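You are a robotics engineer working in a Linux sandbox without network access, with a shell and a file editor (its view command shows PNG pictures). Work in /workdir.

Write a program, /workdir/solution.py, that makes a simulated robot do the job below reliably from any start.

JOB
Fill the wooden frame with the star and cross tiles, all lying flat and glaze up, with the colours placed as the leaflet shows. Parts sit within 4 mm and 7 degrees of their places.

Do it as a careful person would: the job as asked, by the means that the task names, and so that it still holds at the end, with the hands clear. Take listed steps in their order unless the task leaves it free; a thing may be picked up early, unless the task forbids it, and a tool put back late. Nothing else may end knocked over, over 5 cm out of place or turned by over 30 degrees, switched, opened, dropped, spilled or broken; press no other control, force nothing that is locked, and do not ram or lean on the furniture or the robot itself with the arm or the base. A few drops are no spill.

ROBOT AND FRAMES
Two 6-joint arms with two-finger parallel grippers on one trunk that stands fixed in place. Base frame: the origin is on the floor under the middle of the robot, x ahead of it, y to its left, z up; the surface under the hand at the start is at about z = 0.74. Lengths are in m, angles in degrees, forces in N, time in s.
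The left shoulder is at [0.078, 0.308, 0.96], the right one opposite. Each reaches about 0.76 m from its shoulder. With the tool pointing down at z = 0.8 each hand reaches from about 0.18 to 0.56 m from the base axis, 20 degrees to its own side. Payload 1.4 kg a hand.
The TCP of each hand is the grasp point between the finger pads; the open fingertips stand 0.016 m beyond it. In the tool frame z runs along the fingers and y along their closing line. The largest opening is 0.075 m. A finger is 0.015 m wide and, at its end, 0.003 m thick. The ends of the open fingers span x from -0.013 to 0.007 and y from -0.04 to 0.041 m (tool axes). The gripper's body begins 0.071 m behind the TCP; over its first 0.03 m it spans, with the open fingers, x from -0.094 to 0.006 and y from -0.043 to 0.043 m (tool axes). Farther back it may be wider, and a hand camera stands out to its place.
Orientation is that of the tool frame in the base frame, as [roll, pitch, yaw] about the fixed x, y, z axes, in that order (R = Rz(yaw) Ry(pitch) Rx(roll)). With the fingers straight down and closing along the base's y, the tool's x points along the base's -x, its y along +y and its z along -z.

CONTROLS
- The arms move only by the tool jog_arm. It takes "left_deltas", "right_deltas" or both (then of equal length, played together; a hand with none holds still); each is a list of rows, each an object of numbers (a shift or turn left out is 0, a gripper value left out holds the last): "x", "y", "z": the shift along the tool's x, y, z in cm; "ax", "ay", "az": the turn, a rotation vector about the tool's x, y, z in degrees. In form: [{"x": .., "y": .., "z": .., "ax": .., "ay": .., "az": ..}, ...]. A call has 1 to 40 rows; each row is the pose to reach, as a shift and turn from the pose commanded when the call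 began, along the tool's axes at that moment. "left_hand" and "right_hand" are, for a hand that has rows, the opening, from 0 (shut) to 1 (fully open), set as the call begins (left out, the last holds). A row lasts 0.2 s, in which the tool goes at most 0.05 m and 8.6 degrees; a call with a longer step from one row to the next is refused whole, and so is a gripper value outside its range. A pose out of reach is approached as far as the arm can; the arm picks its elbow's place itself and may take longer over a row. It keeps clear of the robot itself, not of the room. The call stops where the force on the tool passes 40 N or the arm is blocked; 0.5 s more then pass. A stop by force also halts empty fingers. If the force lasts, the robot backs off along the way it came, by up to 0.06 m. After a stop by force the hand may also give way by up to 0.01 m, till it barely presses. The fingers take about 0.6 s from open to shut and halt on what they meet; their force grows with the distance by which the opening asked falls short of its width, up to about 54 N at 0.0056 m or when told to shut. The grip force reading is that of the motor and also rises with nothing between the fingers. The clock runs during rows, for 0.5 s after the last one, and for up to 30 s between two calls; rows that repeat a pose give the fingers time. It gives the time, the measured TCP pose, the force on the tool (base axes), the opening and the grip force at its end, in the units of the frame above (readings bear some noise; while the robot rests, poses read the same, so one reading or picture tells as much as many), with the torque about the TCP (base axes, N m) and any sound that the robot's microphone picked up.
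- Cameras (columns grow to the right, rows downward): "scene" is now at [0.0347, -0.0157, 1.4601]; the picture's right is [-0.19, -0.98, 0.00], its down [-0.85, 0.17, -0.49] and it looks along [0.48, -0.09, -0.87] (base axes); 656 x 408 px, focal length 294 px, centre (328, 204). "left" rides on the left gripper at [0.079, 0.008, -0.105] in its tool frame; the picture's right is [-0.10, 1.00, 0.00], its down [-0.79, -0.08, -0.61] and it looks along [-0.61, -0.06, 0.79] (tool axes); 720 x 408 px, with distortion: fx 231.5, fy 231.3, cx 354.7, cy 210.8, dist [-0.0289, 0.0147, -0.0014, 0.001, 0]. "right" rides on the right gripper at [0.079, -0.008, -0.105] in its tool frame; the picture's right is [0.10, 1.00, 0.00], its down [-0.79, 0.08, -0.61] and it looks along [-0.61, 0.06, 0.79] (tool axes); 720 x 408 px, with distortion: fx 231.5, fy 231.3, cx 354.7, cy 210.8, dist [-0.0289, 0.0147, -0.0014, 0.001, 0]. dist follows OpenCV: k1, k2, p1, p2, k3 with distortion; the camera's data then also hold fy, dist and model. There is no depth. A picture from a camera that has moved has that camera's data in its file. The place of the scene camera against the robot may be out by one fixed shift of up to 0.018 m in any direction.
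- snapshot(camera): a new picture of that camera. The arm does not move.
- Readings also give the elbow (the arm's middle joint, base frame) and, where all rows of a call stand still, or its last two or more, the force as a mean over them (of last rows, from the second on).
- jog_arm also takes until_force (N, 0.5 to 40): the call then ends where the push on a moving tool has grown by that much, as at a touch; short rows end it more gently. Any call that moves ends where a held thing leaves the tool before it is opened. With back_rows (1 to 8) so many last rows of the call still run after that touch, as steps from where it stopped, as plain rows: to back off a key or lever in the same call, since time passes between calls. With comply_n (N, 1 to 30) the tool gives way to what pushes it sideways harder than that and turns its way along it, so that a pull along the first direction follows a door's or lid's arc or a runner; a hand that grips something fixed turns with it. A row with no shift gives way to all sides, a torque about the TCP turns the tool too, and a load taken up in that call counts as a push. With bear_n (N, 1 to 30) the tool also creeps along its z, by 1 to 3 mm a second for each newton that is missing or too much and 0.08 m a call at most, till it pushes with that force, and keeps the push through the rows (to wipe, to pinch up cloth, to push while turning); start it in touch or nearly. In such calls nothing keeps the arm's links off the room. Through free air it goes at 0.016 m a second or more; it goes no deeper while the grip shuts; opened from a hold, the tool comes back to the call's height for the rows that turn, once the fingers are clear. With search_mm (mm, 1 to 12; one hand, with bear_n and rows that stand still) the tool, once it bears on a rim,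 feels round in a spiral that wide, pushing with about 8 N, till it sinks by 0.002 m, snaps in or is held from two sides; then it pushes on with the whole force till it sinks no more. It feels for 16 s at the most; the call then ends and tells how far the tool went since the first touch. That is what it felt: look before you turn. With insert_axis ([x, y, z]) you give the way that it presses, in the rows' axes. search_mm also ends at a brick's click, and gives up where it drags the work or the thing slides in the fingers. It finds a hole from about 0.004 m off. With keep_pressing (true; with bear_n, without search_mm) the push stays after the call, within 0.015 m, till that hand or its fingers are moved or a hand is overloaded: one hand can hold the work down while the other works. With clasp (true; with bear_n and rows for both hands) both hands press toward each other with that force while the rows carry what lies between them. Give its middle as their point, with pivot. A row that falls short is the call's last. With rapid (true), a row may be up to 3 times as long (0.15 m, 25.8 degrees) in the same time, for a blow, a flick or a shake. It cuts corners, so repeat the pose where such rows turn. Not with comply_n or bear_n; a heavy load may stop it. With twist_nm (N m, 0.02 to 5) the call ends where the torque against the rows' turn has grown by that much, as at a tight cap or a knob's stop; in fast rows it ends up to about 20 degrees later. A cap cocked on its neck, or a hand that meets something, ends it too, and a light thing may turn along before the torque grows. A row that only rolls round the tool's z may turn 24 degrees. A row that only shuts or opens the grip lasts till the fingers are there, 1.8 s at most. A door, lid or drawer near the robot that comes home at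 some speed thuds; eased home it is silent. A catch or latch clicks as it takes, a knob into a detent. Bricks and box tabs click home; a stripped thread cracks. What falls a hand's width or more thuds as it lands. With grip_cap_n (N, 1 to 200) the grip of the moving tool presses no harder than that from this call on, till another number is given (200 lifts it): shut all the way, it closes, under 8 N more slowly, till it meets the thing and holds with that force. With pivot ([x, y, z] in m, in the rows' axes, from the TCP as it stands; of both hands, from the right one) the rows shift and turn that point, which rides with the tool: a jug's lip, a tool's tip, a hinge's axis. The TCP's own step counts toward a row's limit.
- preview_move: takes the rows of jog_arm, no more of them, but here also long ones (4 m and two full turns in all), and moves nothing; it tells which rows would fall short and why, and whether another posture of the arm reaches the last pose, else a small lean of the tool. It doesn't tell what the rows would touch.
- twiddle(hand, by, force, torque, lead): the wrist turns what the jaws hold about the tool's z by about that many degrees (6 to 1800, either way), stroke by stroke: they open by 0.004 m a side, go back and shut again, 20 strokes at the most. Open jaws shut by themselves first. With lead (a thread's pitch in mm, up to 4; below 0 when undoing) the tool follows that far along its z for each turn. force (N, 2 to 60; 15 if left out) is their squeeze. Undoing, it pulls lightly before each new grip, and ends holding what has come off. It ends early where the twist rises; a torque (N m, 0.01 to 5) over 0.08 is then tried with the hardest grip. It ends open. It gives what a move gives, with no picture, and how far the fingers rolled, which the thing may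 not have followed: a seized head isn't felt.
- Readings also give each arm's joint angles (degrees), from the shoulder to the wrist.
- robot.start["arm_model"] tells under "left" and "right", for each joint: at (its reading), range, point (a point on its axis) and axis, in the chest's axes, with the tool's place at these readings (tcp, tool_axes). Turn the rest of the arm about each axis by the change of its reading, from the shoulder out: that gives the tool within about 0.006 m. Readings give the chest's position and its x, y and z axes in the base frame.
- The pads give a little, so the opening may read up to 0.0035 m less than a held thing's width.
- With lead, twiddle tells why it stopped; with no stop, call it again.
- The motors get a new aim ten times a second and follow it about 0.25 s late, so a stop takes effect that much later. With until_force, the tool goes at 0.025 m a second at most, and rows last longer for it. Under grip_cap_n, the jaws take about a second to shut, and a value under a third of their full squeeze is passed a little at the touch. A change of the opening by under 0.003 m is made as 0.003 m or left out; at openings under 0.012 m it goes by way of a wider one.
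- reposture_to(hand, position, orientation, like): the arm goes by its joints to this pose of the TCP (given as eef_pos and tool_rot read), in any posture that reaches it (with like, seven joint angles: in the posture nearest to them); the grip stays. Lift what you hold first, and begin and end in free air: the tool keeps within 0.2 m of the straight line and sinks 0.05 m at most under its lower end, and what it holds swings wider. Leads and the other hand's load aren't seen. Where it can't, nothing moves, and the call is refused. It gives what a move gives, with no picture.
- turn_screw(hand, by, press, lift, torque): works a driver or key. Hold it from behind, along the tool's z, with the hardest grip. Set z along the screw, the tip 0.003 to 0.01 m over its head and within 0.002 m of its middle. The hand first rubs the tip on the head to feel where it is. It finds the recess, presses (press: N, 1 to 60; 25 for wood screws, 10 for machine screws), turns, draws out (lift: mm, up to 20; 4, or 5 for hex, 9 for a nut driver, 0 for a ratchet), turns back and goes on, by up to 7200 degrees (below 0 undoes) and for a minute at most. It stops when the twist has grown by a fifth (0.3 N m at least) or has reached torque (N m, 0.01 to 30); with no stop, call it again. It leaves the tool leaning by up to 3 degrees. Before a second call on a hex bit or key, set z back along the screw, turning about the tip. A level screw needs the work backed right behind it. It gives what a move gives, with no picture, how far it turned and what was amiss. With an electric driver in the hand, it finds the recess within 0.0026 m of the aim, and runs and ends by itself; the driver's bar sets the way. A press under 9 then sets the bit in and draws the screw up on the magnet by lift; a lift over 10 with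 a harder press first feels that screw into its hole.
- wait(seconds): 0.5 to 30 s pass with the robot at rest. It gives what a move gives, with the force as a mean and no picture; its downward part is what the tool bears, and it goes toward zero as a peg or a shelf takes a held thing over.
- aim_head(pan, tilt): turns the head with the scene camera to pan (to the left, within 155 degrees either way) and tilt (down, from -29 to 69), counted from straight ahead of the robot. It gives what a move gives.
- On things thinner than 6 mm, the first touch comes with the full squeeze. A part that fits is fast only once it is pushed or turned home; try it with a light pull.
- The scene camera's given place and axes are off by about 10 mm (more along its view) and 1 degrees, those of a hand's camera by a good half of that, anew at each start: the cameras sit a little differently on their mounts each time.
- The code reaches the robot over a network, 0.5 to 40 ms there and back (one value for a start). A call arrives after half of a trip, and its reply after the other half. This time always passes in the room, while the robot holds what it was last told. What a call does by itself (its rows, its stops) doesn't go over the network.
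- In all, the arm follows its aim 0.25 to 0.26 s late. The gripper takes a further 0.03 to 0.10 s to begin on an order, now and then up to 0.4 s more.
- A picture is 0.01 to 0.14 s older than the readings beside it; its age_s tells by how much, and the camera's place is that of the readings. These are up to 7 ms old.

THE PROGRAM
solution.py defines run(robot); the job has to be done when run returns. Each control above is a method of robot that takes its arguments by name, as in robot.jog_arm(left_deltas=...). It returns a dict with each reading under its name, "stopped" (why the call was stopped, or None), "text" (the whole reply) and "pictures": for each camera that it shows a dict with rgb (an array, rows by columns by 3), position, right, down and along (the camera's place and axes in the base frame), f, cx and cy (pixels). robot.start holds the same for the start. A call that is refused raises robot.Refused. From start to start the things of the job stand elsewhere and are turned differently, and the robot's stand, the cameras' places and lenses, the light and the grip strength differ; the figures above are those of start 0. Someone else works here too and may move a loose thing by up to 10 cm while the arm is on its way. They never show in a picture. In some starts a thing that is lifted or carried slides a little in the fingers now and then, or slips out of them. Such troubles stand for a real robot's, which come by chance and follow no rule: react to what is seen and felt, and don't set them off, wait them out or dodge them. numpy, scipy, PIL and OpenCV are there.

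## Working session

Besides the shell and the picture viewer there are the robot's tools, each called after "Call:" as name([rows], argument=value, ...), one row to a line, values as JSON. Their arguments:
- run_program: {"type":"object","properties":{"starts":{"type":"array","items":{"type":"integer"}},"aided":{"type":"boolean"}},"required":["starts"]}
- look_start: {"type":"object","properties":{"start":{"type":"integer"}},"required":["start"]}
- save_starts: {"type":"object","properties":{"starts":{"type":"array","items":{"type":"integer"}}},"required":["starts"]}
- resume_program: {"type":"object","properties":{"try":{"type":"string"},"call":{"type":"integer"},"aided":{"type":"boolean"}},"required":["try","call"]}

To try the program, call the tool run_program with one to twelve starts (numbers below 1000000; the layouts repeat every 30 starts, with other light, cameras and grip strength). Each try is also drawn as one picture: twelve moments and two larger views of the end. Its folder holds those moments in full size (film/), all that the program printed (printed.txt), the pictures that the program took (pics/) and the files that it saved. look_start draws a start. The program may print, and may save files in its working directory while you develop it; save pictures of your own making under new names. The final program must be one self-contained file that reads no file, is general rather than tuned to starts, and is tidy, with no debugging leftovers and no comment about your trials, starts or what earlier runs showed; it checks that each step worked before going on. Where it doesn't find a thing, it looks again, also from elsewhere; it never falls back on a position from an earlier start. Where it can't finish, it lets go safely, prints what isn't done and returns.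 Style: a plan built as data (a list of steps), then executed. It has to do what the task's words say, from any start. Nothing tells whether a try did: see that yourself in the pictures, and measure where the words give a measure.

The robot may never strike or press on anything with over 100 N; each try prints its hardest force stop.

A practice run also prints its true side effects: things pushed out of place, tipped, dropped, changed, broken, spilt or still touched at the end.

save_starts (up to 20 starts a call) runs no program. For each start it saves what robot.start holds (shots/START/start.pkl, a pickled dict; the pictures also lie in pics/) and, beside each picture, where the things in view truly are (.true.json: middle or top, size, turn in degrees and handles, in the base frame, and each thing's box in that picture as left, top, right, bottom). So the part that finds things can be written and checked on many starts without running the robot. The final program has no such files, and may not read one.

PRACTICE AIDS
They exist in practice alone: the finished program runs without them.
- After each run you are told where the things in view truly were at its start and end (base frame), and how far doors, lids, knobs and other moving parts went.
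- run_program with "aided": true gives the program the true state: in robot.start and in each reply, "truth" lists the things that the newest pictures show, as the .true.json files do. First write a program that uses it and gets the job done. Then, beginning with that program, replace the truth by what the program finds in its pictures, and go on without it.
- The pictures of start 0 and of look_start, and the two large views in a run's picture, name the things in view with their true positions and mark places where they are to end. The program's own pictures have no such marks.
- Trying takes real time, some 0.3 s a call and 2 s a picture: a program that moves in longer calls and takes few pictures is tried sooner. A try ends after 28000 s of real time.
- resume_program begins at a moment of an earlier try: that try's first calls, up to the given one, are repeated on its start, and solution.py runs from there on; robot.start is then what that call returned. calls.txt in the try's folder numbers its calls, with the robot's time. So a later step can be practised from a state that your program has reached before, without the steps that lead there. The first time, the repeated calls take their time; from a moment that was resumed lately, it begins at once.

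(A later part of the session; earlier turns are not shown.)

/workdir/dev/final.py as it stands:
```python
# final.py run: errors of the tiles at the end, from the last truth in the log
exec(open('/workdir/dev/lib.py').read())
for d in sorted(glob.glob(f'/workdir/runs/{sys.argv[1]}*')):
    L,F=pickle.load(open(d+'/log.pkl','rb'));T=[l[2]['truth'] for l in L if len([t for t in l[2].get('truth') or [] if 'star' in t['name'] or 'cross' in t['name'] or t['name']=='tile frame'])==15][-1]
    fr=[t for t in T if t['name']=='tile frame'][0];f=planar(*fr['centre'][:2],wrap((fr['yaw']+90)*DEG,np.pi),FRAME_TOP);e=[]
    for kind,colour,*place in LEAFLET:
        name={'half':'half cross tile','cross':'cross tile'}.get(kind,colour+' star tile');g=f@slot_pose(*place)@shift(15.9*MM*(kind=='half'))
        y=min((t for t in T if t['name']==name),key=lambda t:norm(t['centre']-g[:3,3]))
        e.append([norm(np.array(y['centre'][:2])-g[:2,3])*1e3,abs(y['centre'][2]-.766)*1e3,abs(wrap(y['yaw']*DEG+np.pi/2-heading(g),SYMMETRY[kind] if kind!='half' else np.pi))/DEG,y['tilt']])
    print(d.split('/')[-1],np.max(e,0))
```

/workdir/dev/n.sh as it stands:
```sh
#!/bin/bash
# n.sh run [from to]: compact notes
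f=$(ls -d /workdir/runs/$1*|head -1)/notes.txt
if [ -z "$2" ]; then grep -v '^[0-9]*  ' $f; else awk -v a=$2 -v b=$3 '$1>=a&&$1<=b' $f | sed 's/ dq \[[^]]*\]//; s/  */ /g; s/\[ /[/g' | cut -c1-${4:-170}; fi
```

Call:
run_program(starts=[112,113,114,115,116,117,118,119,120,121,122,123], aided=true)

```text
start 112: the program ran to its end; ended at 970 s after 592 calls; force stops 0; side effects: none; picture: runs/042_start112/film.png
truly, at the start (base frame, m): tile frame middle [0.505, 0.048, 0.757], turned -67.0 degrees; blue star tile middle [0.387, 0.282, 0.754], turned -87.0 degrees; yellow star tile middle [0.468, 0.374, 0.754], turned -61.0 degrees; cross tile middle [0.566, 0.332, 0.754], turned -67.0 degrees; yellow star tile middle [0.383, 0.37, 0.754], turned -48.0 degrees; white star tile middle [0.472, 0.285, 0.754], turned -35.0 degrees; white star tile middle [0.464, 0.462, 0.754], turned -74.0 degrees; blue star tile middle [0.379, 0.458, 0.754], turned -22.0 degrees; half cross tile middle [0.376, -0.17, 0.754], turned -83.0 degrees; cross tile middle [0.542, -0.208, 0.754], turned -98.0 degrees; half cross tile middle [0.382, -0.351, 0.754], turned -96.0 degrees; half cross tile middle [0.378, -0.256, 0.754], turned -18.0 degrees; half cross tile middle [0.433, -0.345, 0.754], turned 87.0 degrees; half cross tile middle [0.441, -0.261, 0.754], turned 102.0 degrees; half cross tile middle [0.442, -0.176, 0.754], turned 177.0 degrees; yellow t-shirt middle [0.352, -0.559, 0.773], its own corners (two of the hem, then the upper outer ends) [[0.287, -0.554, 0.741], [0.325, -0.563, 0.741], [0.376, -0.652, 0.741], [0.302, -0.48, 0.741]], the middle of its top edge [0.448, -0.575, 0.741], 22% lying open
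truly, at the end (base frame, m): tile frame middle [0.376, 0.015, 0.757], turned -95.0 degrees; blue star tile middle [0.401, -0.051, 0.766], turned -94.0 degrees; yellow star tile middle [0.339, -0.046, 0.766], turned -95.0 degrees; cross tile middle [0.373, -0.017, 0.766], turned -95.0 degrees; yellow star tile middle [0.413, 0.076, 0.766], turned -95.0 degrees; white star tile middle [0.408, 0.012, 0.766], turned -50.0 degrees; white star tile middle [0.344, 0.017, 0.766], turned -140.0 degrees; blue star tile middle [0.35, 0.082, 0.766], turned -95.0 degrees; half cross tile middle [0.368, -0.065, 0.766], turned -5.0 degrees; cross tile middle [0.378, 0.048, 0.766], turned -96.0 degrees; half cross tile middle [0.421, -0.021, 0.766], turned 85.0 degrees; half cross tile middle [0.427, 0.043, 0.766], turned 85.0 degrees; half cross tile middle [0.326, -0.013, 0.766], turned -95.0 degrees; half cross tile middle [0.331, 0.052, 0.766], turned -96.0 degrees; half cross tile middle [0.383, 0.095, 0.766], turned 175.0 degrees; yellow t-shirt middle [0.352, -0.559, 0.773], its own corners (two of the hem, then the upper outer ends) [[0.287, -0.554, 0.741], [0.325, -0.563, 0.741], [0.376, -0.652, 0.741], [0.302, -0.48, 0.741]], the middle of its top edge [0.448, -0.575, 0.741], 22% lying open
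Setback in lay('half', 'teal', -2, -1, 0): the arm was stopped on its way

start 113: the program ran to its end; ended at 985 s after 600 calls; force stops 0; side effects: none; picture: runs/042_start113/film.png
truly, at the start (base frame, m): tile frame middle [0.494, -0.015, 0.757], turned -82.0 degrees; blue star tile middle [0.411, 0.185, 0.754], turned -85.0 degrees; yellow star tile middle [0.488, 0.28, 0.754], turned -59.0 degrees; cross tile middle [0.588, 0.242, 0.754], turned -65.0 degrees; yellow star tile middle [0.404, 0.273, 0.754], turned -46.0 degrees; white star tile middle [0.496, 0.192, 0.754], turned -33.0 degrees; white star tile middle [0.481, 0.368, 0.754], turned -72.0 degrees; blue star tile middle [0.396, 0.361, 0.754], turned -20.0 degrees; half cross tile middle [0.397, -0.234, 0.754], turned -92.0 degrees; cross tile middle [0.554, -0.298, 0.754], turned -107.0 degrees; half cross tile middle [0.374, -0.413, 0.754], turned -105.0 degrees; half cross tile middle [0.386, -0.319, 0.754], turned -27.0 degrees; half cross tile middle [0.425, -0.416, 0.754], turned 78.0 degrees; half cross tile middle [0.446, -0.334, 0.754], turned 93.0 degrees; half cross tile middle [0.461, -0.25, 0.754], turned 168.0 degrees; left tile tray middle [0.536, 0.284, 0.747], turned -85.0 degrees
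truly, at the end (base frame, m): tile frame middle [0.368, 0.005, 0.757], turned -98.0 degrees; blue star tile middle [0.391, -0.064, 0.766], turned -98.0 degrees; yellow star tile middle [0.327, -0.053, 0.766], turned -98.0 degrees; cross tile middle [0.365, -0.027, 0.766], turned -99.0 degrees; yellow star tile middle [0.41, 0.063, 0.766], turned -53.0 degrees; white star tile middle [0.337, 0.009, 0.766], turned -55.0 degrees; white star tile middle [0.4, -0.001, 0.766], turned -99.0 degrees; blue star tile middle [0.345, 0.073, 0.766], turned -52.0 degrees; half cross tile middle [0.358, -0.074, 0.766], turned -8.0 degrees; cross tile middle [0.374, 0.037, 0.766], turned -97.0 degrees; half cross tile middle [0.411, -0.034, 0.766], turned 81.0 degrees; half cross tile middle [0.421, 0.028, 0.766], turned 82.0 degrees; half cross tile middle [0.317, -0.02, 0.766], turned -98.0 degrees; half cross tile middle [0.326, 0.043, 0.766], turned -97.0 degrees; half cross tile middle [0.379, 0.084, 0.766], turned 172.0 degrees; yellow t-shirt middle [0.351, -0.659, 0.773], its own corners (two of the hem, then the upper outer ends) [[0.287, -0.654, 0.741], [0.325, -0.664, 0.741], [0.376, -0.752, 0.741], [0.301, -0.58, 0.741]], the middle of its top edge [0.448, -0.675, 0.741], 22% lying open

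start 114: the program ran to its end; ended at 1123 s after 719 calls; force stops 0; side effects: none; picture: runs/042_start114/film.png
truly, at the start (base frame, m): tile frame middle [0.616, -0.014, 0.757], turned -96.0 degrees; blue star tile middle [0.471, 0.18, 0.754], turned -85.0 degrees; yellow star tile middle [0.548, 0.276, 0.754], turned -59.0 degrees; cross tile middle [0.648, 0.238, 0.754], turned -65.0 degrees; yellow star tile middle [0.463, 0.268, 0.754], turned -46.0 degrees; white star tile middle [0.556, 0.188, 0.754], turned -33.0 degrees; white star tile middle [0.54, 0.364, 0.754], turned -72.0 degrees; blue star tile middle [0.456, 0.356, 0.754], turned -20.0 degrees; half cross tile middle [0.49, -0.264, 0.754], turned -83.0 degrees; cross tile middle [0.656, -0.3, 0.754], turned -98.0 degrees; half cross tile middle [0.497, -0.444, 0.754], turned -96.0 degrees; half cross tile middle [0.493, -0.35, 0.754], turned -18.0 degrees; half cross tile middle [0.548, -0.438, 0.754], turned 87.0 degrees; half cross tile middle [0.555, -0.354, 0.754], turned 102.0 degrees; half cross tile middle [0.556, -0.269, 0.754], turned 177.0 degrees; yellow t-shirt middle [0.451, -0.659, 0.773], its own corners (two of the hem, then the upper outer ends) [[0.387, -0.654, 0.741], [0.425, -0.664, 0.741], [0.476, -0.752, 0.741], [0.401, -0.58, 0.741]], the middle of its top edge [0.548, -0.675, 0.741], 22% lying open
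truly, at the end (base frame, m): tile frame middle [0.379, 0.004, 0.757], turned -101.0 degrees; blue star tile middle [0.36, 0.073, 0.766], turned -100.0 degrees; yellow star tile middle [0.336, -0.053, 0.766], turned -102.0 degrees; cross tile middle [0.374, -0.028, 0.766], turned -102.0 degrees; yellow star tile middle [0.422, 0.062, 0.766], turned -101.0 degrees; white star tile middle [0.349, 0.009, 0.766], turned -57.0 degrees; white star tile middle [0.412, -0.003, 0.766], turned -146.0 degrees; blue star tile middle [0.399, -0.066, 0.766], turned -57.0 degrees; half cross tile middle [0.364, -0.075, 0.766], turned -11.0 degrees; cross tile middle [0.386, 0.035, 0.766], turned -9.0 degrees; half cross tile middle [0.42, -0.037, 0.766], turned 78.0 degrees; half cross tile middle [0.433, 0.026, 0.766], turned 80.0 degrees; half cross tile middle [0.339, 0.043, 0.766], turned -100.0 degrees; half cross tile middle [0.325, -0.019, 0.766], turned -101.0 degrees; half cross tile middle [0.394, 0.083, 0.766], turned 169.0 degrees; yellow t-shirt middle [0.451, -0.659, 0.773], its own corners (two of the hem, then the upper outer ends) [[0.387, -0.654, 0.741], [0.425, -0.664, 0.741], [0.476, -0.752, 0.741], [0.401, -0.58, 0.741]], the middle of its top edge [0.548, -0.675, 0.741], 22% lying open
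Setback in pull_frame(): the frame is not in the hand

start 115: the program ran to its end; ended at 1144 s after 725 calls; force stops 0; side effects: none; picture: runs/042_start115/film.png
truly, at the start (base frame, m): tile frame middle [0.575, -0.059, 0.757], turned -68.0 degrees; blue star tile middle [0.457, 0.196, 0.754], turned -95.0 degrees; yellow star tile middle [0.55, 0.277, 0.754], turned -69.0 degrees; cross tile middle [0.641, 0.222, 0.754], turned -75.0 degrees; yellow star tile middle [0.465, 0.284, 0.754], turned -56.0 degrees; white star tile middle [0.542, 0.189, 0.754], turned -43.0 degrees; white star tile middle [0.557, 0.365, 0.754], turned -82.0 degrees; blue star tile middle [0.473, 0.372, 0.754], turned -30.0 degrees; half cross tile middle [0.5, -0.284, 0.754], turned -84.0 degrees; cross tile middle [0.665, -0.324, 0.754], turned -99.0 degrees; half cross tile middle [0.504, -0.464, 0.754], turned -97.0 degrees; half cross tile middle [0.502, -0.37, 0.754], turned -19.0 degrees; half cross tile middle [0.555, -0.46, 0.754], turned 86.0 degrees; half cross tile middle [0.564, -0.375, 0.754], turned 101.0 degrees; half cross tile middle [0.566, -0.291, 0.754], turned 176.0 degrees; yellow t-shirt middle [0.451, -0.659, 0.773], its own corners (two of the hem, then the upper outer ends) [[0.387, -0.654, 0.741], [0.425, -0.664, 0.741], [0.476, -0.752, 0.741], [0.401, -0.58, 0.741]], the middle of its top edge [0.548, -0.675, 0.741], 22% lying open
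truly, at the end (base frame, m): tile frame middle [0.363, 0.002, 0.757], turned -99.0 degrees; blue star tile middle [0.385, -0.067, 0.766], turned -98.0 degrees; yellow star tile middle [0.321, -0.058, 0.766], turned -144.0 degrees; cross tile middle [0.37, 0.033, 0.766], turned -99.0 degrees; yellow star tile middle [0.405, 0.06, 0.766], turned -99.0 degrees; white star tile middle [0.396, -0.004, 0.766], turned -54.0 degrees; white star tile middle [0.332, 0.007, 0.766], turned 170.0 degrees; blue star tile middle [0.343, 0.069, 0.766], turned -54.0 degrees; half cross tile middle [0.406, -0.038, 0.766], turned 80.0 degrees; cross tile middle [0.358, -0.03, 0.766], turned -99.0 degrees; half cross tile middle [0.35, -0.078, 0.766], turned -9.0 degrees; half cross tile middle [0.416, 0.026, 0.766], turned 82.0 degrees; half cross tile middle [0.311, -0.023, 0.766], turned -99.0 degrees; half cross tile middle [0.321, 0.041, 0.766], turned -101.0 degrees; half cross tile middle [0.377, 0.081, 0.766], turned 172.0 degrees; yellow t-shirt middle [0.451, -0.659, 0.773], its own corners (two of the hem, then the upper outer ends) [[0.387, -0.654, 0.741], [0.425, -0.664, 0.741], [0.476, -0.752, 0.741], [0.401, -0.58, 0.741]], the middle of its top edge [0.548, -0.675, 0.741], 22% lying open
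Setback in pull_frame(): the frame has been moved
Setback in lay('star', 'blue', 1, -2, 0): the arm was stopped on its way
Setback in lay('half', 'teal', -2, 1, 0): things have changed about the tile
Setback in lay('half', 'teal', -2, 1, 0): things have changed about the tile

start 116: the program ran to its end; ended at 961 s after 604 calls; force stops 0; side effects: none; picture: runs/042_start116/film.png
truly, at the start (base frame, m): tile frame middle [0.499, 0.053, 0.757], turned -70.0 degrees; blue star tile middle [0.412, 0.283, 0.754], turned -88.0 degrees; yellow star tile middle [0.494, 0.374, 0.754], turned -62.0 degrees; cross tile middle [0.592, 0.33, 0.754], turned -68.0 degrees; yellow star tile middle [0.409, 0.371, 0.754], turned -49.0 degrees; white star tile middle [0.497, 0.285, 0.754], turned -36.0 degrees; white star tile middle [0.492, 0.462, 0.754], turned -75.0 degrees; blue star tile middle [0.407, 0.46, 0.754], turned -23.0 degrees; half cross tile middle [0.381, -0.158, 0.754], turned -90.0 degrees; cross tile middle [0.541, -0.216, 0.754], turned -105.0 degrees; half cross tile middle [0.366, -0.338, 0.754], turned -103.0 degrees; half cross tile middle [0.374, -0.244, 0.754], turned -25.0 degrees; half cross tile middle [0.417, -0.339, 0.754], turned 80.0 degrees; half cross tile middle [0.435, -0.256, 0.754], turned 95.0 degrees; half cross tile middle [0.446, -0.172, 0.754], turned 170.0 degrees; right tile tray middle [0.495, -0.258, 0.747], turned -95.0 degrees
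truly, at the end (base frame, m): tile frame middle [0.372, 0.03, 0.757], turned -97.0 degrees; blue star tile middle [0.396, -0.038, 0.766], turned -97.0 degrees; yellow star tile middle [0.334, -0.031, 0.766], turned -97.0 degrees; cross tile middle [0.369, -0.003, 0.766], turned -98.0 degrees; yellow star tile middle [0.413, 0.09, 0.766], turned -97.0 degrees; white star tile middle [0.405, 0.025, 0.766], turned -52.0 degrees; white star tile middle [0.342, 0.032, 0.766], turned -143.0 degrees; blue star tile middle [0.348, 0.098, 0.766], turned -97.0 degrees; half cross tile middle [0.33, 0.067, 0.766], turned -95.0 degrees; cross tile middle [0.377, 0.061, 0.766], turned -95.0 degrees; half cross tile middle [0.363, -0.05, 0.766], turned -7.0 degrees; half cross tile middle [0.424, 0.055, 0.766], turned 83.0 degrees; half cross tile middle [0.416, -0.009, 0.766], turned 83.0 degrees; half cross tile middle [0.322, 0.003, 0.766], turned -97.0 degrees; half cross tile middle [0.381, 0.109, 0.766], turned 173.0 degrees; yellow t-shirt middle [0.351, -0.559, 0.773], its own corners (two of the hem, then the upper outer ends) [[0.287, -0.554, 0.741], [0.325, -0.564, 0.741], [0.376, -0.652, 0.741], [0.301, -0.48, 0.741]], the middle of its top edge [0.448, -0.575, 0.741], 22% lying open
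Setback in inspect(): the tile does not lie flat

start 117: the program ran to its end; ended at 926 s after 590 calls; force stops 0; side effects: none; picture: runs/042_start117/film.png
truly, at the start (base frame, m): tile frame middle [0.487, -0.09, 0.757], turned -90.0 degrees; blue star tile middle [0.397, 0.136, 0.754], turned -91.0 degrees; yellow star tile middle [0.483, 0.222, 0.754], turned -65.0 degrees; cross tile middle [0.578, 0.174, 0.754], turned -71.0 degrees; yellow star tile middle [0.398, 0.224, 0.754], turned -52.0 degrees; white star tile middle [0.482, 0.134, 0.754], turned -39.0 degrees; white star tile middle [0.485, 0.311, 0.754], turned -78.0 degrees; blue star tile middle [0.4, 0.312, 0.754], turned -26.0 degrees; half cross tile middle [0.393, -0.323, 0.754], turned -85.0 degrees; cross tile middle [0.557, -0.367, 0.754], turned -100.0 degrees; half cross tile middle [0.393, -0.503, 0.754], turned -98.0 degrees; half cross tile middle [0.393, -0.409, 0.754], turned -20.0 degrees; half cross tile middle [0.444, -0.5, 0.754], turned 85.0 degrees; half cross tile middle [0.455, -0.416, 0.754], turned 100.0 degrees; half cross tile middle [0.459, -0.331, 0.754], turned 175.0 degrees; yellow t-shirt middle [0.351, -0.709, 0.773], its own corners (two of the hem, then the upper outer ends) [[0.287, -0.704, 0.741], [0.325, -0.714, 0.741], [0.376, -0.802, 0.741], [0.301, -0.63, 0.741]], the middle of its top edge [0.448, -0.725, 0.741], 22% lying open
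truly, at the end (base frame, m): tile frame middle [0.359, -0.056, 0.757], turned -99.0 degrees; blue star tile middle [0.379, -0.125, 0.766], turned -99.0 degrees; yellow star tile middle [0.316, -0.115, 0.766], turned -144.0 degrees; cross tile middle [0.353, -0.089, 0.766], turned -99.0 degrees; yellow star tile middle [0.4, 0.002, 0.766], turned -54.0 degrees; white star tile middle [0.326, -0.052, 0.766], turned -99.0 degrees; white star tile middle [0.389, -0.061, 0.766], turned -98.0 degrees; blue star tile middle [0.337, 0.012, 0.766], turned -55.0 degrees; half cross tile middle [0.345, -0.135, 0.766], turned -10.0 degrees; cross tile middle [0.363, -0.024, 0.766], turned -99.0 degrees; half cross tile middle [0.402, -0.094, 0.766], turned 81.0 degrees; half cross tile middle [0.412, -0.032, 0.766], turned 81.0 degrees; half cross tile middle [0.306, -0.081, 0.766], turned -98.0 degrees; half cross tile middle [0.316, -0.018, 0.766], turned -99.0 degrees; half cross tile middle [0.37, 0.023, 0.766], turned 171.0 degrees; yellow t-shirt middle [0.351, -0.709, 0.773], its own corners (two of the hem, then the upper outer ends) [[0.287, -0.704, 0.741], [0.325, -0.714, 0.741], [0.376, -0.802, 0.741], [0.301, -0.63, 0.741]], the middle of its top edge [0.448, -0.725, 0.741], 22% lying open
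Setback in inspect(): the tile does not lie flat

start 118: the program ran to its end; ended at 1025 s after 627 calls; force stops 0; side effects: none; picture: runs/042_start118/film.png
truly, at the start (base frame, m): tile frame middle [0.462, -0.013, 0.757], turned -104.0 degrees; blue star tile middle [0.375, 0.268, 0.754], turned -101.0 degrees; yellow star tile middle [0.476, 0.337, 0.754], turned -75.0 degrees; cross tile middle [0.561, 0.273, 0.754], turned -81.0 degrees; yellow star tile middle [0.392, 0.354, 0.754], turned -62.0 degrees; white star tile middle [0.458, 0.251, 0.754], turned -49.0 degrees; white star tile middle [0.493, 0.424, 0.754], turned -88.0 degrees; blue star tile middle [0.41, 0.441, 0.754], turned -36.0 degrees; half cross tile middle [0.388, -0.231, 0.754], turned -84.0 degrees; cross tile middle [0.553, -0.27, 0.754], turned -99.0 degrees; half cross tile middle [0.391, -0.411, 0.754], turned -97.0 degrees; half cross tile middle [0.389, -0.316, 0.754], turned -19.0 degrees; half cross tile middle [0.442, -0.406, 0.754], turned 86.0 degrees; half cross tile middle [0.451, -0.322, 0.754], turned 101.0 degrees; half cross tile middle [0.454, -0.237, 0.754], turned 176.0 degrees; yellow t-shirt middle [0.351, -0.609, 0.773], its own corners (two of the hem, then the upper outer ends) [[0.287, -0.604, 0.741], [0.325, -0.614, 0.741], [0.376, -0.702, 0.741], [0.301, -0.53, 0.741]], the middle of its top edge [0.448, -0.625, 0.741], 22% lying open
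truly, at the end (base frame, m): tile frame middle [0.374, 0.002, 0.757], turned -97.0 degrees; blue star tile middle [0.35, 0.069, 0.766], turned -142.0 degrees; yellow star tile middle [0.335, -0.058, 0.766], turned -142.0 degrees; cross tile middle [0.37, -0.03, 0.766], turned -97.0 degrees; yellow star tile middle [0.413, 0.061, 0.766], turned -97.0 degrees; white star tile middle [0.406, -0.003, 0.766], turned -53.0 degrees; white star tile middle [0.343, 0.005, 0.766], turned -144.0 degrees; blue star tile middle [0.398, -0.066, 0.766], turned -98.0 degrees; half cross tile middle [0.364, -0.078, 0.766], turned -8.0 degrees; cross tile middle [0.378, 0.033, 0.766], turned -97.0 degrees; half cross tile middle [0.418, -0.037, 0.766], turned 83.0 degrees; half cross tile middle [0.426, 0.026, 0.766], turned 82.0 degrees; half cross tile middle [0.323, -0.024, 0.766], turned -97.0 degrees; half cross tile middle [0.331, 0.04, 0.766], turned -97.0 degrees; half cross tile middle [0.383, 0.081, 0.766], turned 173.0 degrees; yellow t-shirt middle [0.351, -0.609, 0.773], its own corners (two of the hem, then the upper outer ends) [[0.287, -0.604, 0.741], [0.325, -0.614, 0.741], [0.376, -0.702, 0.741], [0.301, -0.53, 0.741]], the middle of its top edge [0.448, -0.625, 0.741], 22% lying open
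Setback in lay('half', 'teal', 0, 3, -90): the tile does not lie flat
Setback in lay('half', 'teal', 0, -3, 90): the tile is not in the hand

start 119: the program ran to its end; ended at 971 s after 616 calls; force stops 0; side effects: none; picture: runs/042_start119/film.png
truly, at the start (base frame, m): tile frame middle [0.464, -0.027, 0.757], turned -83.0 degrees; blue star tile middle [0.382, 0.235, 0.754], turned -97.0 degrees; yellow star tile middle [0.477, 0.313, 0.754], turned -71.0 degrees; cross tile middle [0.567, 0.255, 0.754], turned -77.0 degrees; yellow star tile middle [0.393, 0.323, 0.754], turned -58.0 degrees; white star tile middle [0.467, 0.225, 0.754], turned -45.0 degrees; white star tile middle [0.487, 0.4, 0.754], turned -84.0 degrees; blue star tile middle [0.403, 0.41, 0.754], turned -32.0 degrees; half cross tile middle [0.39, -0.268, 0.754], turned -88.0 degrees; cross tile middle [0.552, -0.32, 0.754], turned -103.0 degrees; half cross tile middle [0.381, -0.448, 0.754], turned -101.0 degrees; half cross tile middle [0.386, -0.354, 0.754], turned -23.0 degrees; half cross tile middle [0.433, -0.447, 0.754], turned 82.0 degrees; half cross tile middle [0.447, -0.364, 0.754], turned 97.0 degrees; half cross tile middle [0.455, -0.279, 0.754], turned 172.0 degrees; yellow t-shirt middle [0.351, -0.659, 0.773], its own corners (two of the hem, then the upper outer ends) [[0.287, -0.654, 0.741], [0.325, -0.664, 0.741], [0.376, -0.752, 0.741], [0.301, -0.58, 0.741]], the middle of its top edge [0.448, -0.675, 0.741], 22% lying open
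truly, at the end (base frame, m): tile frame middle [0.363, -0.006, 0.757], turned -98.0 degrees; blue star tile middle [0.34, 0.062, 0.766], turned -98.0 degrees; yellow star tile middle [0.323, -0.065, 0.766], turned -98.0 degrees; cross tile middle [0.358, -0.037, 0.766], turned -98.0 degrees; yellow star tile middle [0.404, 0.054, 0.766], turned -98.0 degrees; white star tile middle [0.393, -0.01, 0.766], turned -53.0 degrees; white star tile middle [0.331, -0.001, 0.766], turned -143.0 degrees; blue star tile middle [0.387, -0.073, 0.766], turned -98.0 degrees; half cross tile middle [0.352, -0.085, 0.766], turned -8.0 degrees; cross tile middle [0.367, 0.026, 0.766], turned -98.0 degrees; half cross tile middle [0.407, -0.044, 0.766], turned 82.0 degrees; half cross tile middle [0.415, 0.019, 0.766], turned 83.0 degrees; half cross tile middle [0.312, -0.031, 0.766], turned -98.0 degrees; half cross tile middle [0.32, 0.033, 0.766], turned -98.0 degrees; half cross tile middle [0.375, 0.073, 0.766], turned 173.0 degrees; yellow t-shirt middle [0.351, -0.659, 0.773], its own corners (two of the hem, then the upper outer ends) [[0.287, -0.654, 0.741], [0.325, -0.664, 0.741], [0.376, -0.752, 0.741], [0.301, -0.58, 0.741]], the middle of its top edge [0.448, -0.675, 0.741], 22% lying open
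Setback in lay('cross', 'teal', 0, -1, 0): the tile is not where it was

start 120: the program ran to its end; ended at 917 s after 624 calls; force stops 0; side effects: none; picture: runs/042_start120/film.png
truly, at the start (base frame, m): tile frame middle [0.462, -0.073, 0.757], turned -75.0 degrees; blue star tile middle [0.384, 0.134, 0.754], turned -91.0 degrees; yellow star tile middle [0.47, 0.221, 0.754], turned -65.0 degrees; cross tile middle [0.565, 0.173, 0.754], turned -71.0 degrees; yellow star tile middle [0.385, 0.222, 0.754], turned -52.0 degrees; white star tile middle [0.469, 0.132, 0.754], turned -39.0 degrees; white star tile middle [0.472, 0.309, 0.754], turned -78.0 degrees; blue star tile middle [0.387, 0.31, 0.754], turned -26.0 degrees; half cross tile middle [0.396, -0.322, 0.754], turned -83.0 degrees; cross tile middle [0.562, -0.358, 0.754], turned -98.0 degrees; half cross tile middle [0.404, -0.502, 0.754], turned -96.0 degrees; half cross tile middle [0.399, -0.408, 0.754], turned -18.0 degrees; half cross tile middle [0.455, -0.497, 0.754], turned 87.0 degrees; half cross tile middle [0.462, -0.412, 0.754], turned 102.0 degrees; half cross tile middle [0.462, -0.327, 0.754], turned 177.0 degrees; right tile tray middle [0.522, -0.407, 0.747], turned -88.0 degrees
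truly, at the end (base frame, m): tile frame middle [0.359, -0.049, 0.757], turned -97.0 degrees; blue star tile middle [0.382, -0.117, 0.766], turned -143.0 degrees; yellow star tile middle [0.319, -0.109, 0.766], turned -143.0 degrees; cross tile middle [0.355, -0.081, 0.766], turned -97.0 degrees; yellow star tile middle [0.4, 0.01, 0.766], turned -52.0 degrees; white star tile middle [0.328, -0.046, 0.766], turned -97.0 degrees; white star tile middle [0.392, -0.053, 0.766], turned -97.0 degrees; blue star tile middle [0.335, 0.019, 0.766], turned -52.0 degrees; half cross tile middle [0.396, -0.322, 0.754], turned -83.0 degrees; cross tile middle [0.363, -0.017, 0.766], turned -97.0 degrees; half cross tile middle [0.404, -0.086, 0.766], turned 83.0 degrees; half cross tile middle [0.412, -0.023, 0.766], turned 82.0 degrees; half cross tile middle [0.349, -0.129, 0.766], turned -7.0 degrees; half cross tile middle [0.315, -0.011, 0.766], turned -97.0 degrees; half cross tile middle [0.369, 0.03, 0.766], turned 173.0 degrees; yellow t-shirt middle [0.352, -0.709, 0.773], its own corners (two of the hem, then the upper outer ends) [[0.287, -0.704, 0.741], [0.325, -0.713, 0.741], [0.376, -0.802, 0.741], [0.302, -0.63, 0.741]], the middle of its top edge [0.448, -0.725, 0.741], 22% lying open
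Setback in lay('cross', 'teal', 0, -1, 0): the arm was stopped on its way
Setback in lay('half', 'teal', -2, -1, 0): the tile cannot be taken to its slot
Setback in lay('half', 'teal', -2, -1, 0): the tile cannot be taken to its slot
Setback in lay('half', 'teal', -2, -1, 0): the tile cannot be taken to its slot
Setback in lay('half', 'teal', -2, -1, 0): the tile cannot be taken to its slot
Setback in lay('half', 'teal', -2, -1, 0): the tile cannot be taken to its slot
Setback in lay('half', 'teal', -2, -1, 0): the tile cannot be taken to its slot
Setback in lay('half', 'teal', -2, -1, 0): the tile cannot be taken to its slot
Setback in lay('half', 'teal', -2, -1, 0): the tile cannot be taken to its slot
Setback in lay('half', 'teal', -2, -1, 0): the tile cannot be taken to its slot
Setback in lay('half', 'teal', -2, -1, 0): the tile cannot be taken to its slot
Setback in lay('half', 'teal', -2, -1, 0): the tile cannot be taken to its slot
Setback in lay('half', 'teal', -2, -1, 0): the tile cannot be taken to its slot
Not done: stopped at lay('half', 'teal', -2, -1, 0); tiles not laid: [('half', 'teal', -2, -1, 0)]

start 121: the program ran to its end; ended at 939 s after 603 calls; force stops 0; side effects: none; picture: runs/042_start121/film.png
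truly, at the start (base frame, m): tile frame middle [0.453, -0.017, 0.757], turned -104.0 degrees; blue star tile middle [0.386, 0.251, 0.754], turned -92.0 degrees; yellow star tile middle [0.475, 0.335, 0.754], turned -66.0 degrees; cross tile middle [0.569, 0.285, 0.754], turned -72.0 degrees; yellow star tile middle [0.39, 0.339, 0.754], turned -53.0 degrees; white star tile middle [0.471, 0.247, 0.754], turned -40.0 degrees; white star tile middle [0.478, 0.424, 0.754], turned -79.0 degrees; blue star tile middle [0.393, 0.427, 0.754], turned -27.0 degrees; half cross tile middle [0.408, -0.218, 0.754], turned -85.0 degrees; cross tile middle [0.572, -0.262, 0.754], turned -100.0 degrees; half cross tile middle [0.408, -0.399, 0.754], turned -98.0 degrees; half cross tile middle [0.407, -0.304, 0.754], turned -20.0 degrees; half cross tile middle [0.459, -0.395, 0.754], turned 85.0 degrees; half cross tile middle [0.469, -0.311, 0.754], turned 100.0 degrees; half cross tile middle [0.474, -0.226, 0.754], turned 175.0 degrees; right tile tray middle [0.53, -0.308, 0.747], turned -90.0 degrees
truly, at the end (base frame, m): tile frame middle [0.366, -0.001, 0.757], turned -98.0 degrees; blue star tile middle [0.39, -0.069, 0.766], turned -97.0 degrees; yellow star tile middle [0.326, -0.061, 0.766], turned -97.0 degrees; cross tile middle [0.362, -0.033, 0.766], turned -97.0 degrees; yellow star tile middle [0.406, 0.059, 0.766], turned -98.0 degrees; white star tile middle [0.398, -0.004, 0.766], turned -53.0 degrees; white star tile middle [0.335, 0.002, 0.766], turned -142.0 degrees; blue star tile middle [0.342, 0.067, 0.766], turned -97.0 degrees; half cross tile middle [0.356, -0.081, 0.766], turned -7.0 degrees; cross tile middle [0.37, 0.031, 0.766], turned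 -96.0 degrees; half cross tile middle [0.41, -0.039, 0.766], turned 82.0 degrees; half cross tile middle [0.418, 0.025, 0.766], turned 83.0 degrees; half cross tile middle [0.315, -0.028, 0.766], turned -98.0 degrees; half cross tile middle [0.322, 0.035, 0.766], turned -97.0 degrees; half cross tile middle [0.376, 0.078, 0.766], turned 173.0 degrees; yellow t-shirt middle [0.351, -0.609, 0.773], its own corners (two of the hem, then the upper outer ends) [[0.287, -0.604, 0.741], [0.325, -0.614, 0.741], [0.376, -0.702, 0.741], [0.301, -0.53, 0.741]], the middle of its top edge [0.448, -0.625, 0.741], 22% lying open
Setback in pull_frame(): the frame is not in the hand

start 122: the program ran to its end; ended at 1040 s after 646 calls; force stops 0; side effects: none; picture: runs/042_start122/film.png
truly, at the start (base frame, m): tile frame middle [0.542, -0.117, 0.757], turned -98.0 degrees; blue star tile middle [0.463, 0.119, 0.754], turned -87.0 degrees; yellow star tile middle [0.543, 0.212, 0.754], turned -61.0 degrees; cross tile middle [0.642, 0.171, 0.754], turned -67.0 degrees; yellow star tile middle [0.458, 0.207, 0.754], turned -48.0 degrees; white star tile middle [0.548, 0.124, 0.754], turned -35.0 degrees; white star tile middle [0.538, 0.3, 0.754], turned -74.0 degrees; blue star tile middle [0.453, 0.295, 0.754], turned -22.0 degrees; half cross tile middle [0.44, -0.32, 0.754], turned -85.0 degrees; cross tile middle [0.604, -0.364, 0.754], turned -100.0 degrees; half cross tile middle [0.439, -0.501, 0.754], turned -98.0 degrees; half cross tile middle [0.439, -0.406, 0.754], turned -20.0 degrees; half cross tile middle [0.491, -0.497, 0.754], turned 85.0 degrees; half cross tile middle [0.501, -0.413, 0.754], turned 100.0 degrees; half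 cross tile middle [0.506, -0.328, 0.754], turned 175.0 degrees; right tile tray middle [0.562, -0.41, 0.747], turned -90.0 degrees
truly, at the end (base frame, m): tile frame middle [0.35, -0.052, 0.757], turned -92.0 degrees; blue star tile middle [0.32, 0.013, 0.766], turned -90.0 degrees; yellow star tile middle [0.317, -0.115, 0.766], turned -138.0 degrees; cross tile middle [0.349, -0.084, 0.766], turned -92.0 degrees; yellow star tile middle [0.383, 0.011, 0.766], turned -45.0 degrees; white star tile middle [0.319, -0.051, 0.766], turned -92.0 degrees; white star tile middle [0.382, -0.053, 0.766], turned -136.0 degrees; blue star tile middle [0.381, -0.116, 0.766], turned -92.0 degrees; half cross tile middle [0.349, -0.131, 0.766], turned -1.0 degrees; cross tile middle [0.351, -0.02, 0.766], turned -1.0 degrees; half cross tile middle [0.398, -0.085, 0.766], turned 88.0 degrees; half cross tile middle [0.399, -0.02, 0.766], turned 88.0 degrees; half cross tile middle [0.304, -0.019, 0.766], turned -91.0 degrees; half cross tile middle [0.352, 0.029, 0.766], turned 179.0 degrees; half cross tile middle [0.301, -0.082, 0.766], turned -92.0 degrees; yellow t-shirt middle [0.401, -0.709, 0.773], its own corners (two of the hem, then the upper outer ends) [[0.337, -0.704, 0.741], [0.375, -0.714, 0.741], [0.426, -0.802, 0.741], [0.351, -0.63, 0.741]], the middle of its top edge [0.498, -0.725, 0.741], 22% lying open
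Setback in pull_frame(): the frame is not in the hand
Setback in lay('half', 'teal', 0, 3, -90): the tile is not where it was

start 123: the program ran to its end; ended at 963 s after 597 calls; force stops 0; side effects: none; picture: runs/042_start123/film.png
truly, at the start (base frame, m): tile frame middle [0.498, 0.039, 0.757], turned -103.0 degrees; blue star tile middle [0.405, 0.242, 0.754], turned -90.0 degrees; yellow star tile middle [0.49, 0.33, 0.754], turned -64.0 degrees; cross tile middle [0.586, 0.284, 0.754], turned -70.0 degrees; yellow star tile middle [0.405, 0.33, 0.754], turned -51.0 degrees; white star tile middle [0.49, 0.242, 0.754], turned -38.0 degrees; white star tile middle [0.49, 0.419, 0.754], turned -77.0 degrees; blue star tile middle [0.405, 0.419, 0.754], turned -25.0 degrees; half cross tile middle [0.389, -0.202, 0.754], turned -84.0 degrees; cross tile middle [0.554, -0.243, 0.754], turned -99.0 degrees; half cross tile middle [0.391, -0.382, 0.754], turned -97.0 degrees; half cross tile middle [0.39, -0.288, 0.754], turned -19.0 degrees; half cross tile middle [0.443, -0.378, 0.754], turned 86.0 degrees; half cross tile middle [0.452, -0.293, 0.754], turned 101.0 degrees; half cross tile middle [0.455, -0.209, 0.754], turned 176.0 degrees; right tile tray middle [0.512, -0.29, 0.747], turned -89.0 degrees
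truly, at the end (base frame, m): tile frame middle [0.347, 0.023, 0.757], turned -96.0 degrees; blue star tile middle [0.372, -0.043, 0.766], turned -96.0 degrees; yellow star tile middle [0.31, -0.038, 0.766], turned -141.0 degrees; cross tile middle [0.344, -0.008, 0.766], turned -95.0 degrees; yellow star tile middle [0.385, 0.085, 0.766], turned -95.0 degrees; white star tile middle [0.38, 0.02, 0.766], turned -51.0 degrees; white star tile middle [0.316, 0.026, 0.766], turned -140.0 degrees; blue star tile middle [0.321, 0.09, 0.766], turned -50.0 degrees; half cross tile middle [0.34, -0.057, 0.766], turned -5.0 degrees; cross tile middle [0.351, 0.055, 0.766], turned -94.0 degrees; half cross tile middle [0.392, -0.013, 0.766], turned 84.0 degrees; half cross tile middle [0.398, 0.051, 0.766], turned 84.0 degrees; half cross tile middle [0.298, -0.004, 0.766], turned -95.0 degrees; half cross tile middle [0.302, 0.06, 0.766], turned -95.0 degrees; half cross tile middle [0.354, 0.103, 0.766], turned 175.0 degrees; yellow t-shirt middle [0.352, -0.609, 0.773], its own corners (two of the hem, then the upper outer ends) [[0.287, -0.604, 0.741], [0.325, -0.613, 0.741], [0.376, -0.702, 0.741], [0.302, -0.53, 0.741]], the middle of its top edge [0.448, -0.625, 0.741], 22% lying open
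Setback in pull_frame(): the frame is not in the hand
```

```bash
cd /workdir; for s in 112 113 114 115 116 117 118 119 120 121 122 123; do python3 dev/final.py 042_start$s 2>&1 | tail -1 | cut -c1-100; done; n=$(grep "cannot be taken" runs/042_start120/notes.txt | head -1 | cut -d' ' -f1); dev/n.sh 042_start120 $((n-10)) 700 170 | grep -v " held \| move " | head -60; for s in 112 115 120; do grep -B3 -A1 '!!!' runs/042_start$s/notes.txt | cut -c1-260 | head -8; done
```

```text
042_start112 [1.57 0.   1.   0.  ]
042_start113 [2.18 0.   2.   0.  ]
042_start114 [2.15 0.   2.   0.  ]
042_start115 [2.19 0.   2.   0.  ]
042_start116 [2.67 0.   2.   0.  ]
042_start117 [1.76 0.   1.   0.  ]
042_start118 [1.98 0.   2.   0.  ]
042_start119 [1.85 0.   1.   0.  ]
042_start120 [64.45  0.    1.    0.  ]
042_start121 [2.59 0.   2.   0.  ]
042_start122 [2.26 0.   2.   0.  ]
042_start123 [2.39 0.   2.   0.  ]
6 SURVEY (455 -71 775.0 15.5)
12 CALIBRATE left True [-1.2 -0.4 4.1 0.2 0.1 0.3] sc 0.87
13 frame (462 -78 775.0 15.5) b(0 0) sc 0.64 seen 0.85 
20 CALIBRATE right True [-6.8 1.5 2.9 0.1 -0.3 -0.7] sc 0.87
21 frame (462 -78 775.0 15.3) b(-2 -6) sc 0.61 seen 0.92 
24 SURVEY (462 -78 775.0 15.3)
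24 WORK PLACE (340 -48 775.0 -8.0)
27 frame (462 -78 775.0 14.9) b(-3 -7) sc 0.75 seen 0.65 
29 frame (462 -78 775.0 14.7) b(-3 -7) sc 0.74 seen 0.64 
31 frame (462 -78 775.0 14.8) b(-1 -8) sc 0.73 seen 0.51 
33 frame (462 -78 775.0 14.9) b(-1 -8) sc 0.77 seen 0.40 
35 frame (459 -81 775.0 12.9) b(-1 -8) sc 0.76 seen 0.41 
37 frame (436 -82 775.0 2.0) b(-1 -8) sc 0.77 seen 0.43 
39 frame (405 -76 775.0 -6.9) b(-1 -8) sc 0.80 seen 0.47 
41 frame (383 -68 775.0 -8.1) b(-1 -8) sc 0.79 seen 0.46 
43 frame (362 -59 775.0 -8.4) b(-1 -8) sc 0.79 seen 0.45 
45 frame (356 -56 775.0 -8.4) b(-1 -8) sc 0.78 seen 0.44 
51 frame (356 -56 775.0 -8.6) b(-1 -8) sc 0.70 seen 0.67 
55 frame (356 -56 775.0 -8.0) b(0 -0) sc 0.66 seen 0.90 
59 frame (356 -56 775.0 -8.1) b(-3 -10) sc 0.67 seen 0.91 
59 LOOK 420 229 missing 
63 spot 6 sw(469 129 762.5 5.1) sw(474 307 764.5 10.6) sy(387 221 760.7 37.0) sb(390 311 762.3 18.1) sb(384 131 760.4 -2.3) ct(572 166 757.4 17.5)
63 LOOK 420 -371 missing 
67 spot 11 ht(385 -511 762.2 -6.2) ct(567 -371 758.1 81.7) ht(396 -433 757.5 70.9) ht(474 -512 756.8 176.8) ht(480 -420 758.0 -168.1) sw(469 129 762.5 5.1) sw(474 307 764
67 LOOK 510 199 missing {('half', 'teal'): 2, ('star', 'yellow'): 1}
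71 spot 11 sw(472 128 764.7 5.2) sw(478 306 765.1 11.4) sy(390 220 762.0 37.2) ct(577 166 759.5 17.8) sb(387 130 762.2 -2.1) ht(385 -511 762.2 -6.2) ct(567 -371 758.1 81.
71 LOOK 510 -341 missing {('half', 'teal'): 2, ('star', 'yellow'): 1}
75 spot 12 ht(396 -430 762.9 70.5) ht(473 -509 761.3 176.1) ht(385 -329 759.7 6.1) ct(570 -369 761.7 81.8) ht(481 -418 760.9 -169.1) sw(472 128 764.7 5.2) sw(478 306 765.
75 LOOK 390 309 missing {('half', 'teal'): 1, ('star', 'yellow'): 1}
79 spot 12 sw(472 130 763.7 4.9) sw(477 307 764.6 11.0) sy(389 221 762.5 37.3) sb(393 310 761.4 17.9) sb(388 129 758.9 -1.8) ht(396 -430 762.9 70.5) ht(473 -509 761.3 176
79 LOOK 390 -451 missing {('half', 'teal'): 1, ('star', 'yellow'): 1}
83 spot 13 ht(393 -513 766.3 -6.3) ht(476 -323 760.6 -94.0) ht(392 -333 756.7 6.7) ct(583 -371 757.2 81.4) ht(406 -434 758.2 71.2) ht(489 -421 760.2 -168.2) sw(472 130 76
83 LOOK 300 480 missing {('star', 'yellow'): 1}
87 spot 14 sb(389 313 761.8 18.2) sw(473 312 763.9 11.7) su(468 550 761.0 7.2) ht(393 -513 766.3 -6.3) ht(476 -323 760.6 -94.0) ht(392 -333 756.7 6.7) ct(583 -371 757.2 8
87 LOOK 430 480 missing {('star', 'yellow'): 1}
89 spot 15 sw(475 311 763.5 11.6) sb(391 311 760.5 18.5) su(515 530 755.4 17.9) su(468 550 761.0 7.2) ht(393 -513 766.3 -6.3) ht(476 -323 760.6 -94.0) ht(392 -333 756.7 6
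89 LOOK 560 480 missing {('star', 'yellow'): 1}
91 spot 16 sw(476 312 763.6 11.4) su(709 542 763.0 3.4) sb(391 311 760.5 18.5) su(515 530 755.4 17.9) su(468 550 761.0 7.2) ht(393 -513 766.3 -6.3) ht(476 -323 760.6 -94.
91 LOOK 560 300 missing {('star', 'yellow'): 1}
93 spot 17 sw(479 309 763.8 12.1) sw(476 130 765.4 5.9) sy(478 219 763.7 24.9) ct(576 169 763.2 19.4) su(709 542 763.0 3.4) sb(391 311 760.5 18.5) su(515 530 755.4 17.9) 
93 ROUTE 1.1
97 spot 17 ht(475 -319 757.2 -94.3) ht(397 -432 762.1 70.3) ht(485 -420 758.4 -168.2) ht(387 -509 765.0 -7.4) ht(387 -330 759.7 6.3) sw(479 309 763.8 12.1) sw(476 130 765
97 GRAB right half teal (397 -432 762.1 70.3) tilt 5 w 31 op 51 cost 0.1
99 tile (398 -432 762.1 70.3) sc 0.73 seen 1.00 OFF [0.7 0.7 11.4 -0.0 0.4 0.3]
101 tile (398 -432 762.3 70.5) sc 0.71 seen 1.00 OFF [-0.2 -2.3 0.8 -0.4 0.6 -0.3]
103 tile (397 -431 762.5 70.3) sc 0.71 seen 1.00 OFF [0.9 0.0 -1.8 0.6 0.1 0.2]
105 tile (397 -432 762.7 70.3) sc 0.71 seen 1.00 OFF [0.6 0.0 1.0 0.1 0.3 0.0]
108 INSERT (64 32 0.0 180.0) aside [-1.0 -0.0] q [41 53 72 52 87 -42]
110 frame (356 -56 775.0 -8.8) b(-2 -10) sc 0.81 seen 0.48 OFF [0.8 5.6 35.0 1.2 -0.4 1.1] miss 6.5 T[0.1 6.0 35.5 1.0]
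112 frame (356 -56 775.0 -8.9) b(-1 -10) sc 0.79 seen 0.47 OFF [2.3 0.5 21.8 0.5 -0.2 0.4] miss 2.7 T[1.7 1.2 22.5 0.0]
114 frame (356 -56 775.0 -9.0) b(-2 -10) sc 0.78 seen 0.46 OFF [2.1 0.4 21.8 0.8 0.0 -0.2] miss 2.3 T[1.7 1.2 22.5 0.0]
116 frame (356 -56 775.0 -9.0) b(-1 -10) sc 0.78 seen 0.44 OFF [-1.2 -2.4 8.3 0.4 0.0 0.6] miss 2.7 T[-1.9 -2.3 9.5 1.0]
116 SEAT lowest 1.3 snug [-1.1 0.0]
118 frame (356 -56 775.0 -9.1) b(-1 -9) sc 0.76 seen 0.43 OFF [1.4 -0.7 1.2 0.8 -1.0 -0.1] miss 1.8 T[0.8 0.1 2.5 0.0]
120 frame (356 -56 775.0 -9.0) b(-1 -9) sc 0.78 seen 0.43 OFF [-0.4 -0.2 1.2 1.0 -0.4 -0.1] miss 0.4 T[-1.3 0.8 2.5 1.0]
124 frame (356 -56 775.0 -9.0) b(-1 -9) sc 0.77 seen 0.57 
124 check half (64 32 0.0 180.0) True 0.32 [-0.4 0.2 0.5] T[-0.1 -0.0 -0.5 0.0] 
124 ROUTE 1.3
126 spot 16 ht(387 -514 760.7 -7.0) ht(472 -514 756.6 176.3) ht(479 -423 755.3 -166.8) ht(475 -319 757.2 -94.3) ht(387 -330 759.7 6.3) sw(479 309 763.8 12.1) sw(476 130 7
126 GRAB right half teal (387 -514 760.7 -7.0) tilt 0 w 31 op 51 cost 0.6
484  tile (447 -321 758.9 176.2) sc 0.81 seen 1.00 dq [ 1.0 -2.1  3.7 -5.6 -1.0  0.8] OFF [-1.1  0.7 -0.8 -0.5  0.1  0.3]
486  held [-0.0 -0.8  1.6  0.5 -0.1 -0.1] sc 0.77 seen 0.75 op 29.6 
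487 INSERT (-64 -32 0.0 0.0) aside [ 0.2 -1.0] q [ 50  47  84  53  91 -34]
488 !!! stopped in row 5 (right hand): the held thing left the tool; the commanded pose is now the measured one []
488 !!! text ['stopped in row 5 (right hand): the held thing left the tool; the commanded pose is now the measured one']
489 TROUBLE in travel the arm was stopped on its way sc 0.76
256  tile (463 199 759.6 42.4) sc 0.67 seen 1.00 dq [ 2.7  3.5 -5.1  5.0  1.8 -2.9] OFF [-0.2 -1.6 -0.4 -1.3  1.0  0.1]
258  held [ 0.2 -1.1  0.9  1.2 -0.8  0.1] sc 0.72 seen 0.82 op 52.7 
259 INSERT (32 -64 0.0 45.0) aside [-2.5 -1.3] q [-50  55  66  45  86 -15]
260 !!! stopped in row 4 (left hand): the held thing left the tool; the commanded pose is now the measured one []
260 !!! text ['stopped in row 4 (left hand): the held thing left the tool; the commanded pose is now the measured one']
261 TROUBLE in travel the arm was stopped on its way sc 0.74
343  tile (565 165 763.9 18.6) sc 0.70 seen 1.00 dq [-0.1 -0.7  0.9  0.3 -1.1  0.6] OFF [-0.9  0.8 -0.3  0.2  0.4  0.2]
345  held [ 2.2 -1.9  2.4 -0.6 -0.8 -1.1] sc 0.62 seen 0.76 op 42.5 
346 INSERT (0 -32 0.0 0.0) aside [-2.5  0.5] q [-52  52  75  39  91   0]
347 !!! stopped in row 5 (left hand): the held thing left the tool; the commanded pose is now the measured one []
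347 !!! text ['stopped in row 5 (left hand): the held thing left the tool; the commanded pose is now the measured one']
348 TROUBLE in travel the arm was stopped on its way sc 0.65
```

```bash
cd /workdir && grep -n "TROUBLE" runs/042_start120/notes.txt | head -4 | cut -c1-140; dev/n.sh 042_start120 510 640 210 | grep -v " held \| move \| frame " | head -44 | sed 's/ su([^)]*)//g'
```

```text
319:348 TROUBLE in travel the arm was stopped on its way sc 0.65
510 check star (-32 -64 0.0 -45.0) True 0.33 [0.1 -0.8 -0.2] T[-0.0 -0.4 -0.5 0.0] 
510 ROUTE 1.1
514 spot 5 ht(468 -424 757.7 -169.3) ht(444 -45 765.1 173.1)
514 GRAB right half teal (468 -424 757.7 -169.3) tilt 0 w 31 op 51 cost 0.6
516 tile (468 -424 758.0 -169.4) sc 0.75 seen 1.00 OFF [-2.3 -1.6 11.3 0.4 0.1 0.5]
518 tile (469 -424 758.0 -169.5) sc 0.73 seen 1.00 OFF [-0.2 0.1 0.4 0.5 -0.5 0.3]
521 INSERT (-64 32 0.0 0.0) aside [-0.3 -0.8] q [51 43 90 47 89 -33]
529 SEAT lowest 8.6 snug [0.0 0.0]
533 check half (-64 32 0.0 0.0) True 0.28 [-0.1 2.1 0.1] T[-0.0 0.3 -0.5 0.0] 
533 ROUTE inf
536 SURVEY (356 -56 775.0 -7.9)
536 DETOUR inf
536 ROUTE inf
538 SURVEY (356 -56 775.0 -7.9)
538 DETOUR inf
538 ROUTE inf
540 SURVEY (356 -56 775.0 -7.9)
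540 DETOUR inf
540 ROUTE inf
542 SURVEY (356 -56 775.0 -7.9)
542 DETOUR inf
542 ROUTE inf
544 SURVEY (356 -56 775.0 -7.9)
544 DETOUR inf
544 ROUTE inf
546 SURVEY (356 -56 775.0 -7.9)
546 DETOUR inf
546 ROUTE inf
548 SURVEY (356 -56 775.0 -7.9)
548 DETOUR inf
548 ROUTE inf
550 SURVEY (356 -56 775.0 -7.9)
550 DETOUR inf
550 ROUTE inf
552 SURVEY (356 -56 775.0 -7.9)
552 DETOUR inf
554 SURVEY (356 -56 775.0 -7.9)
554 WORK PLACE (340 -56 775.0 -8.0)
554 ROUTE inf
556 SURVEY (356 -56 775.0 -7.9)
556 DETOUR inf
556 ROUTE inf
558 SURVEY (356 -56 775.0 -7.9)
558 DETOUR inf
```

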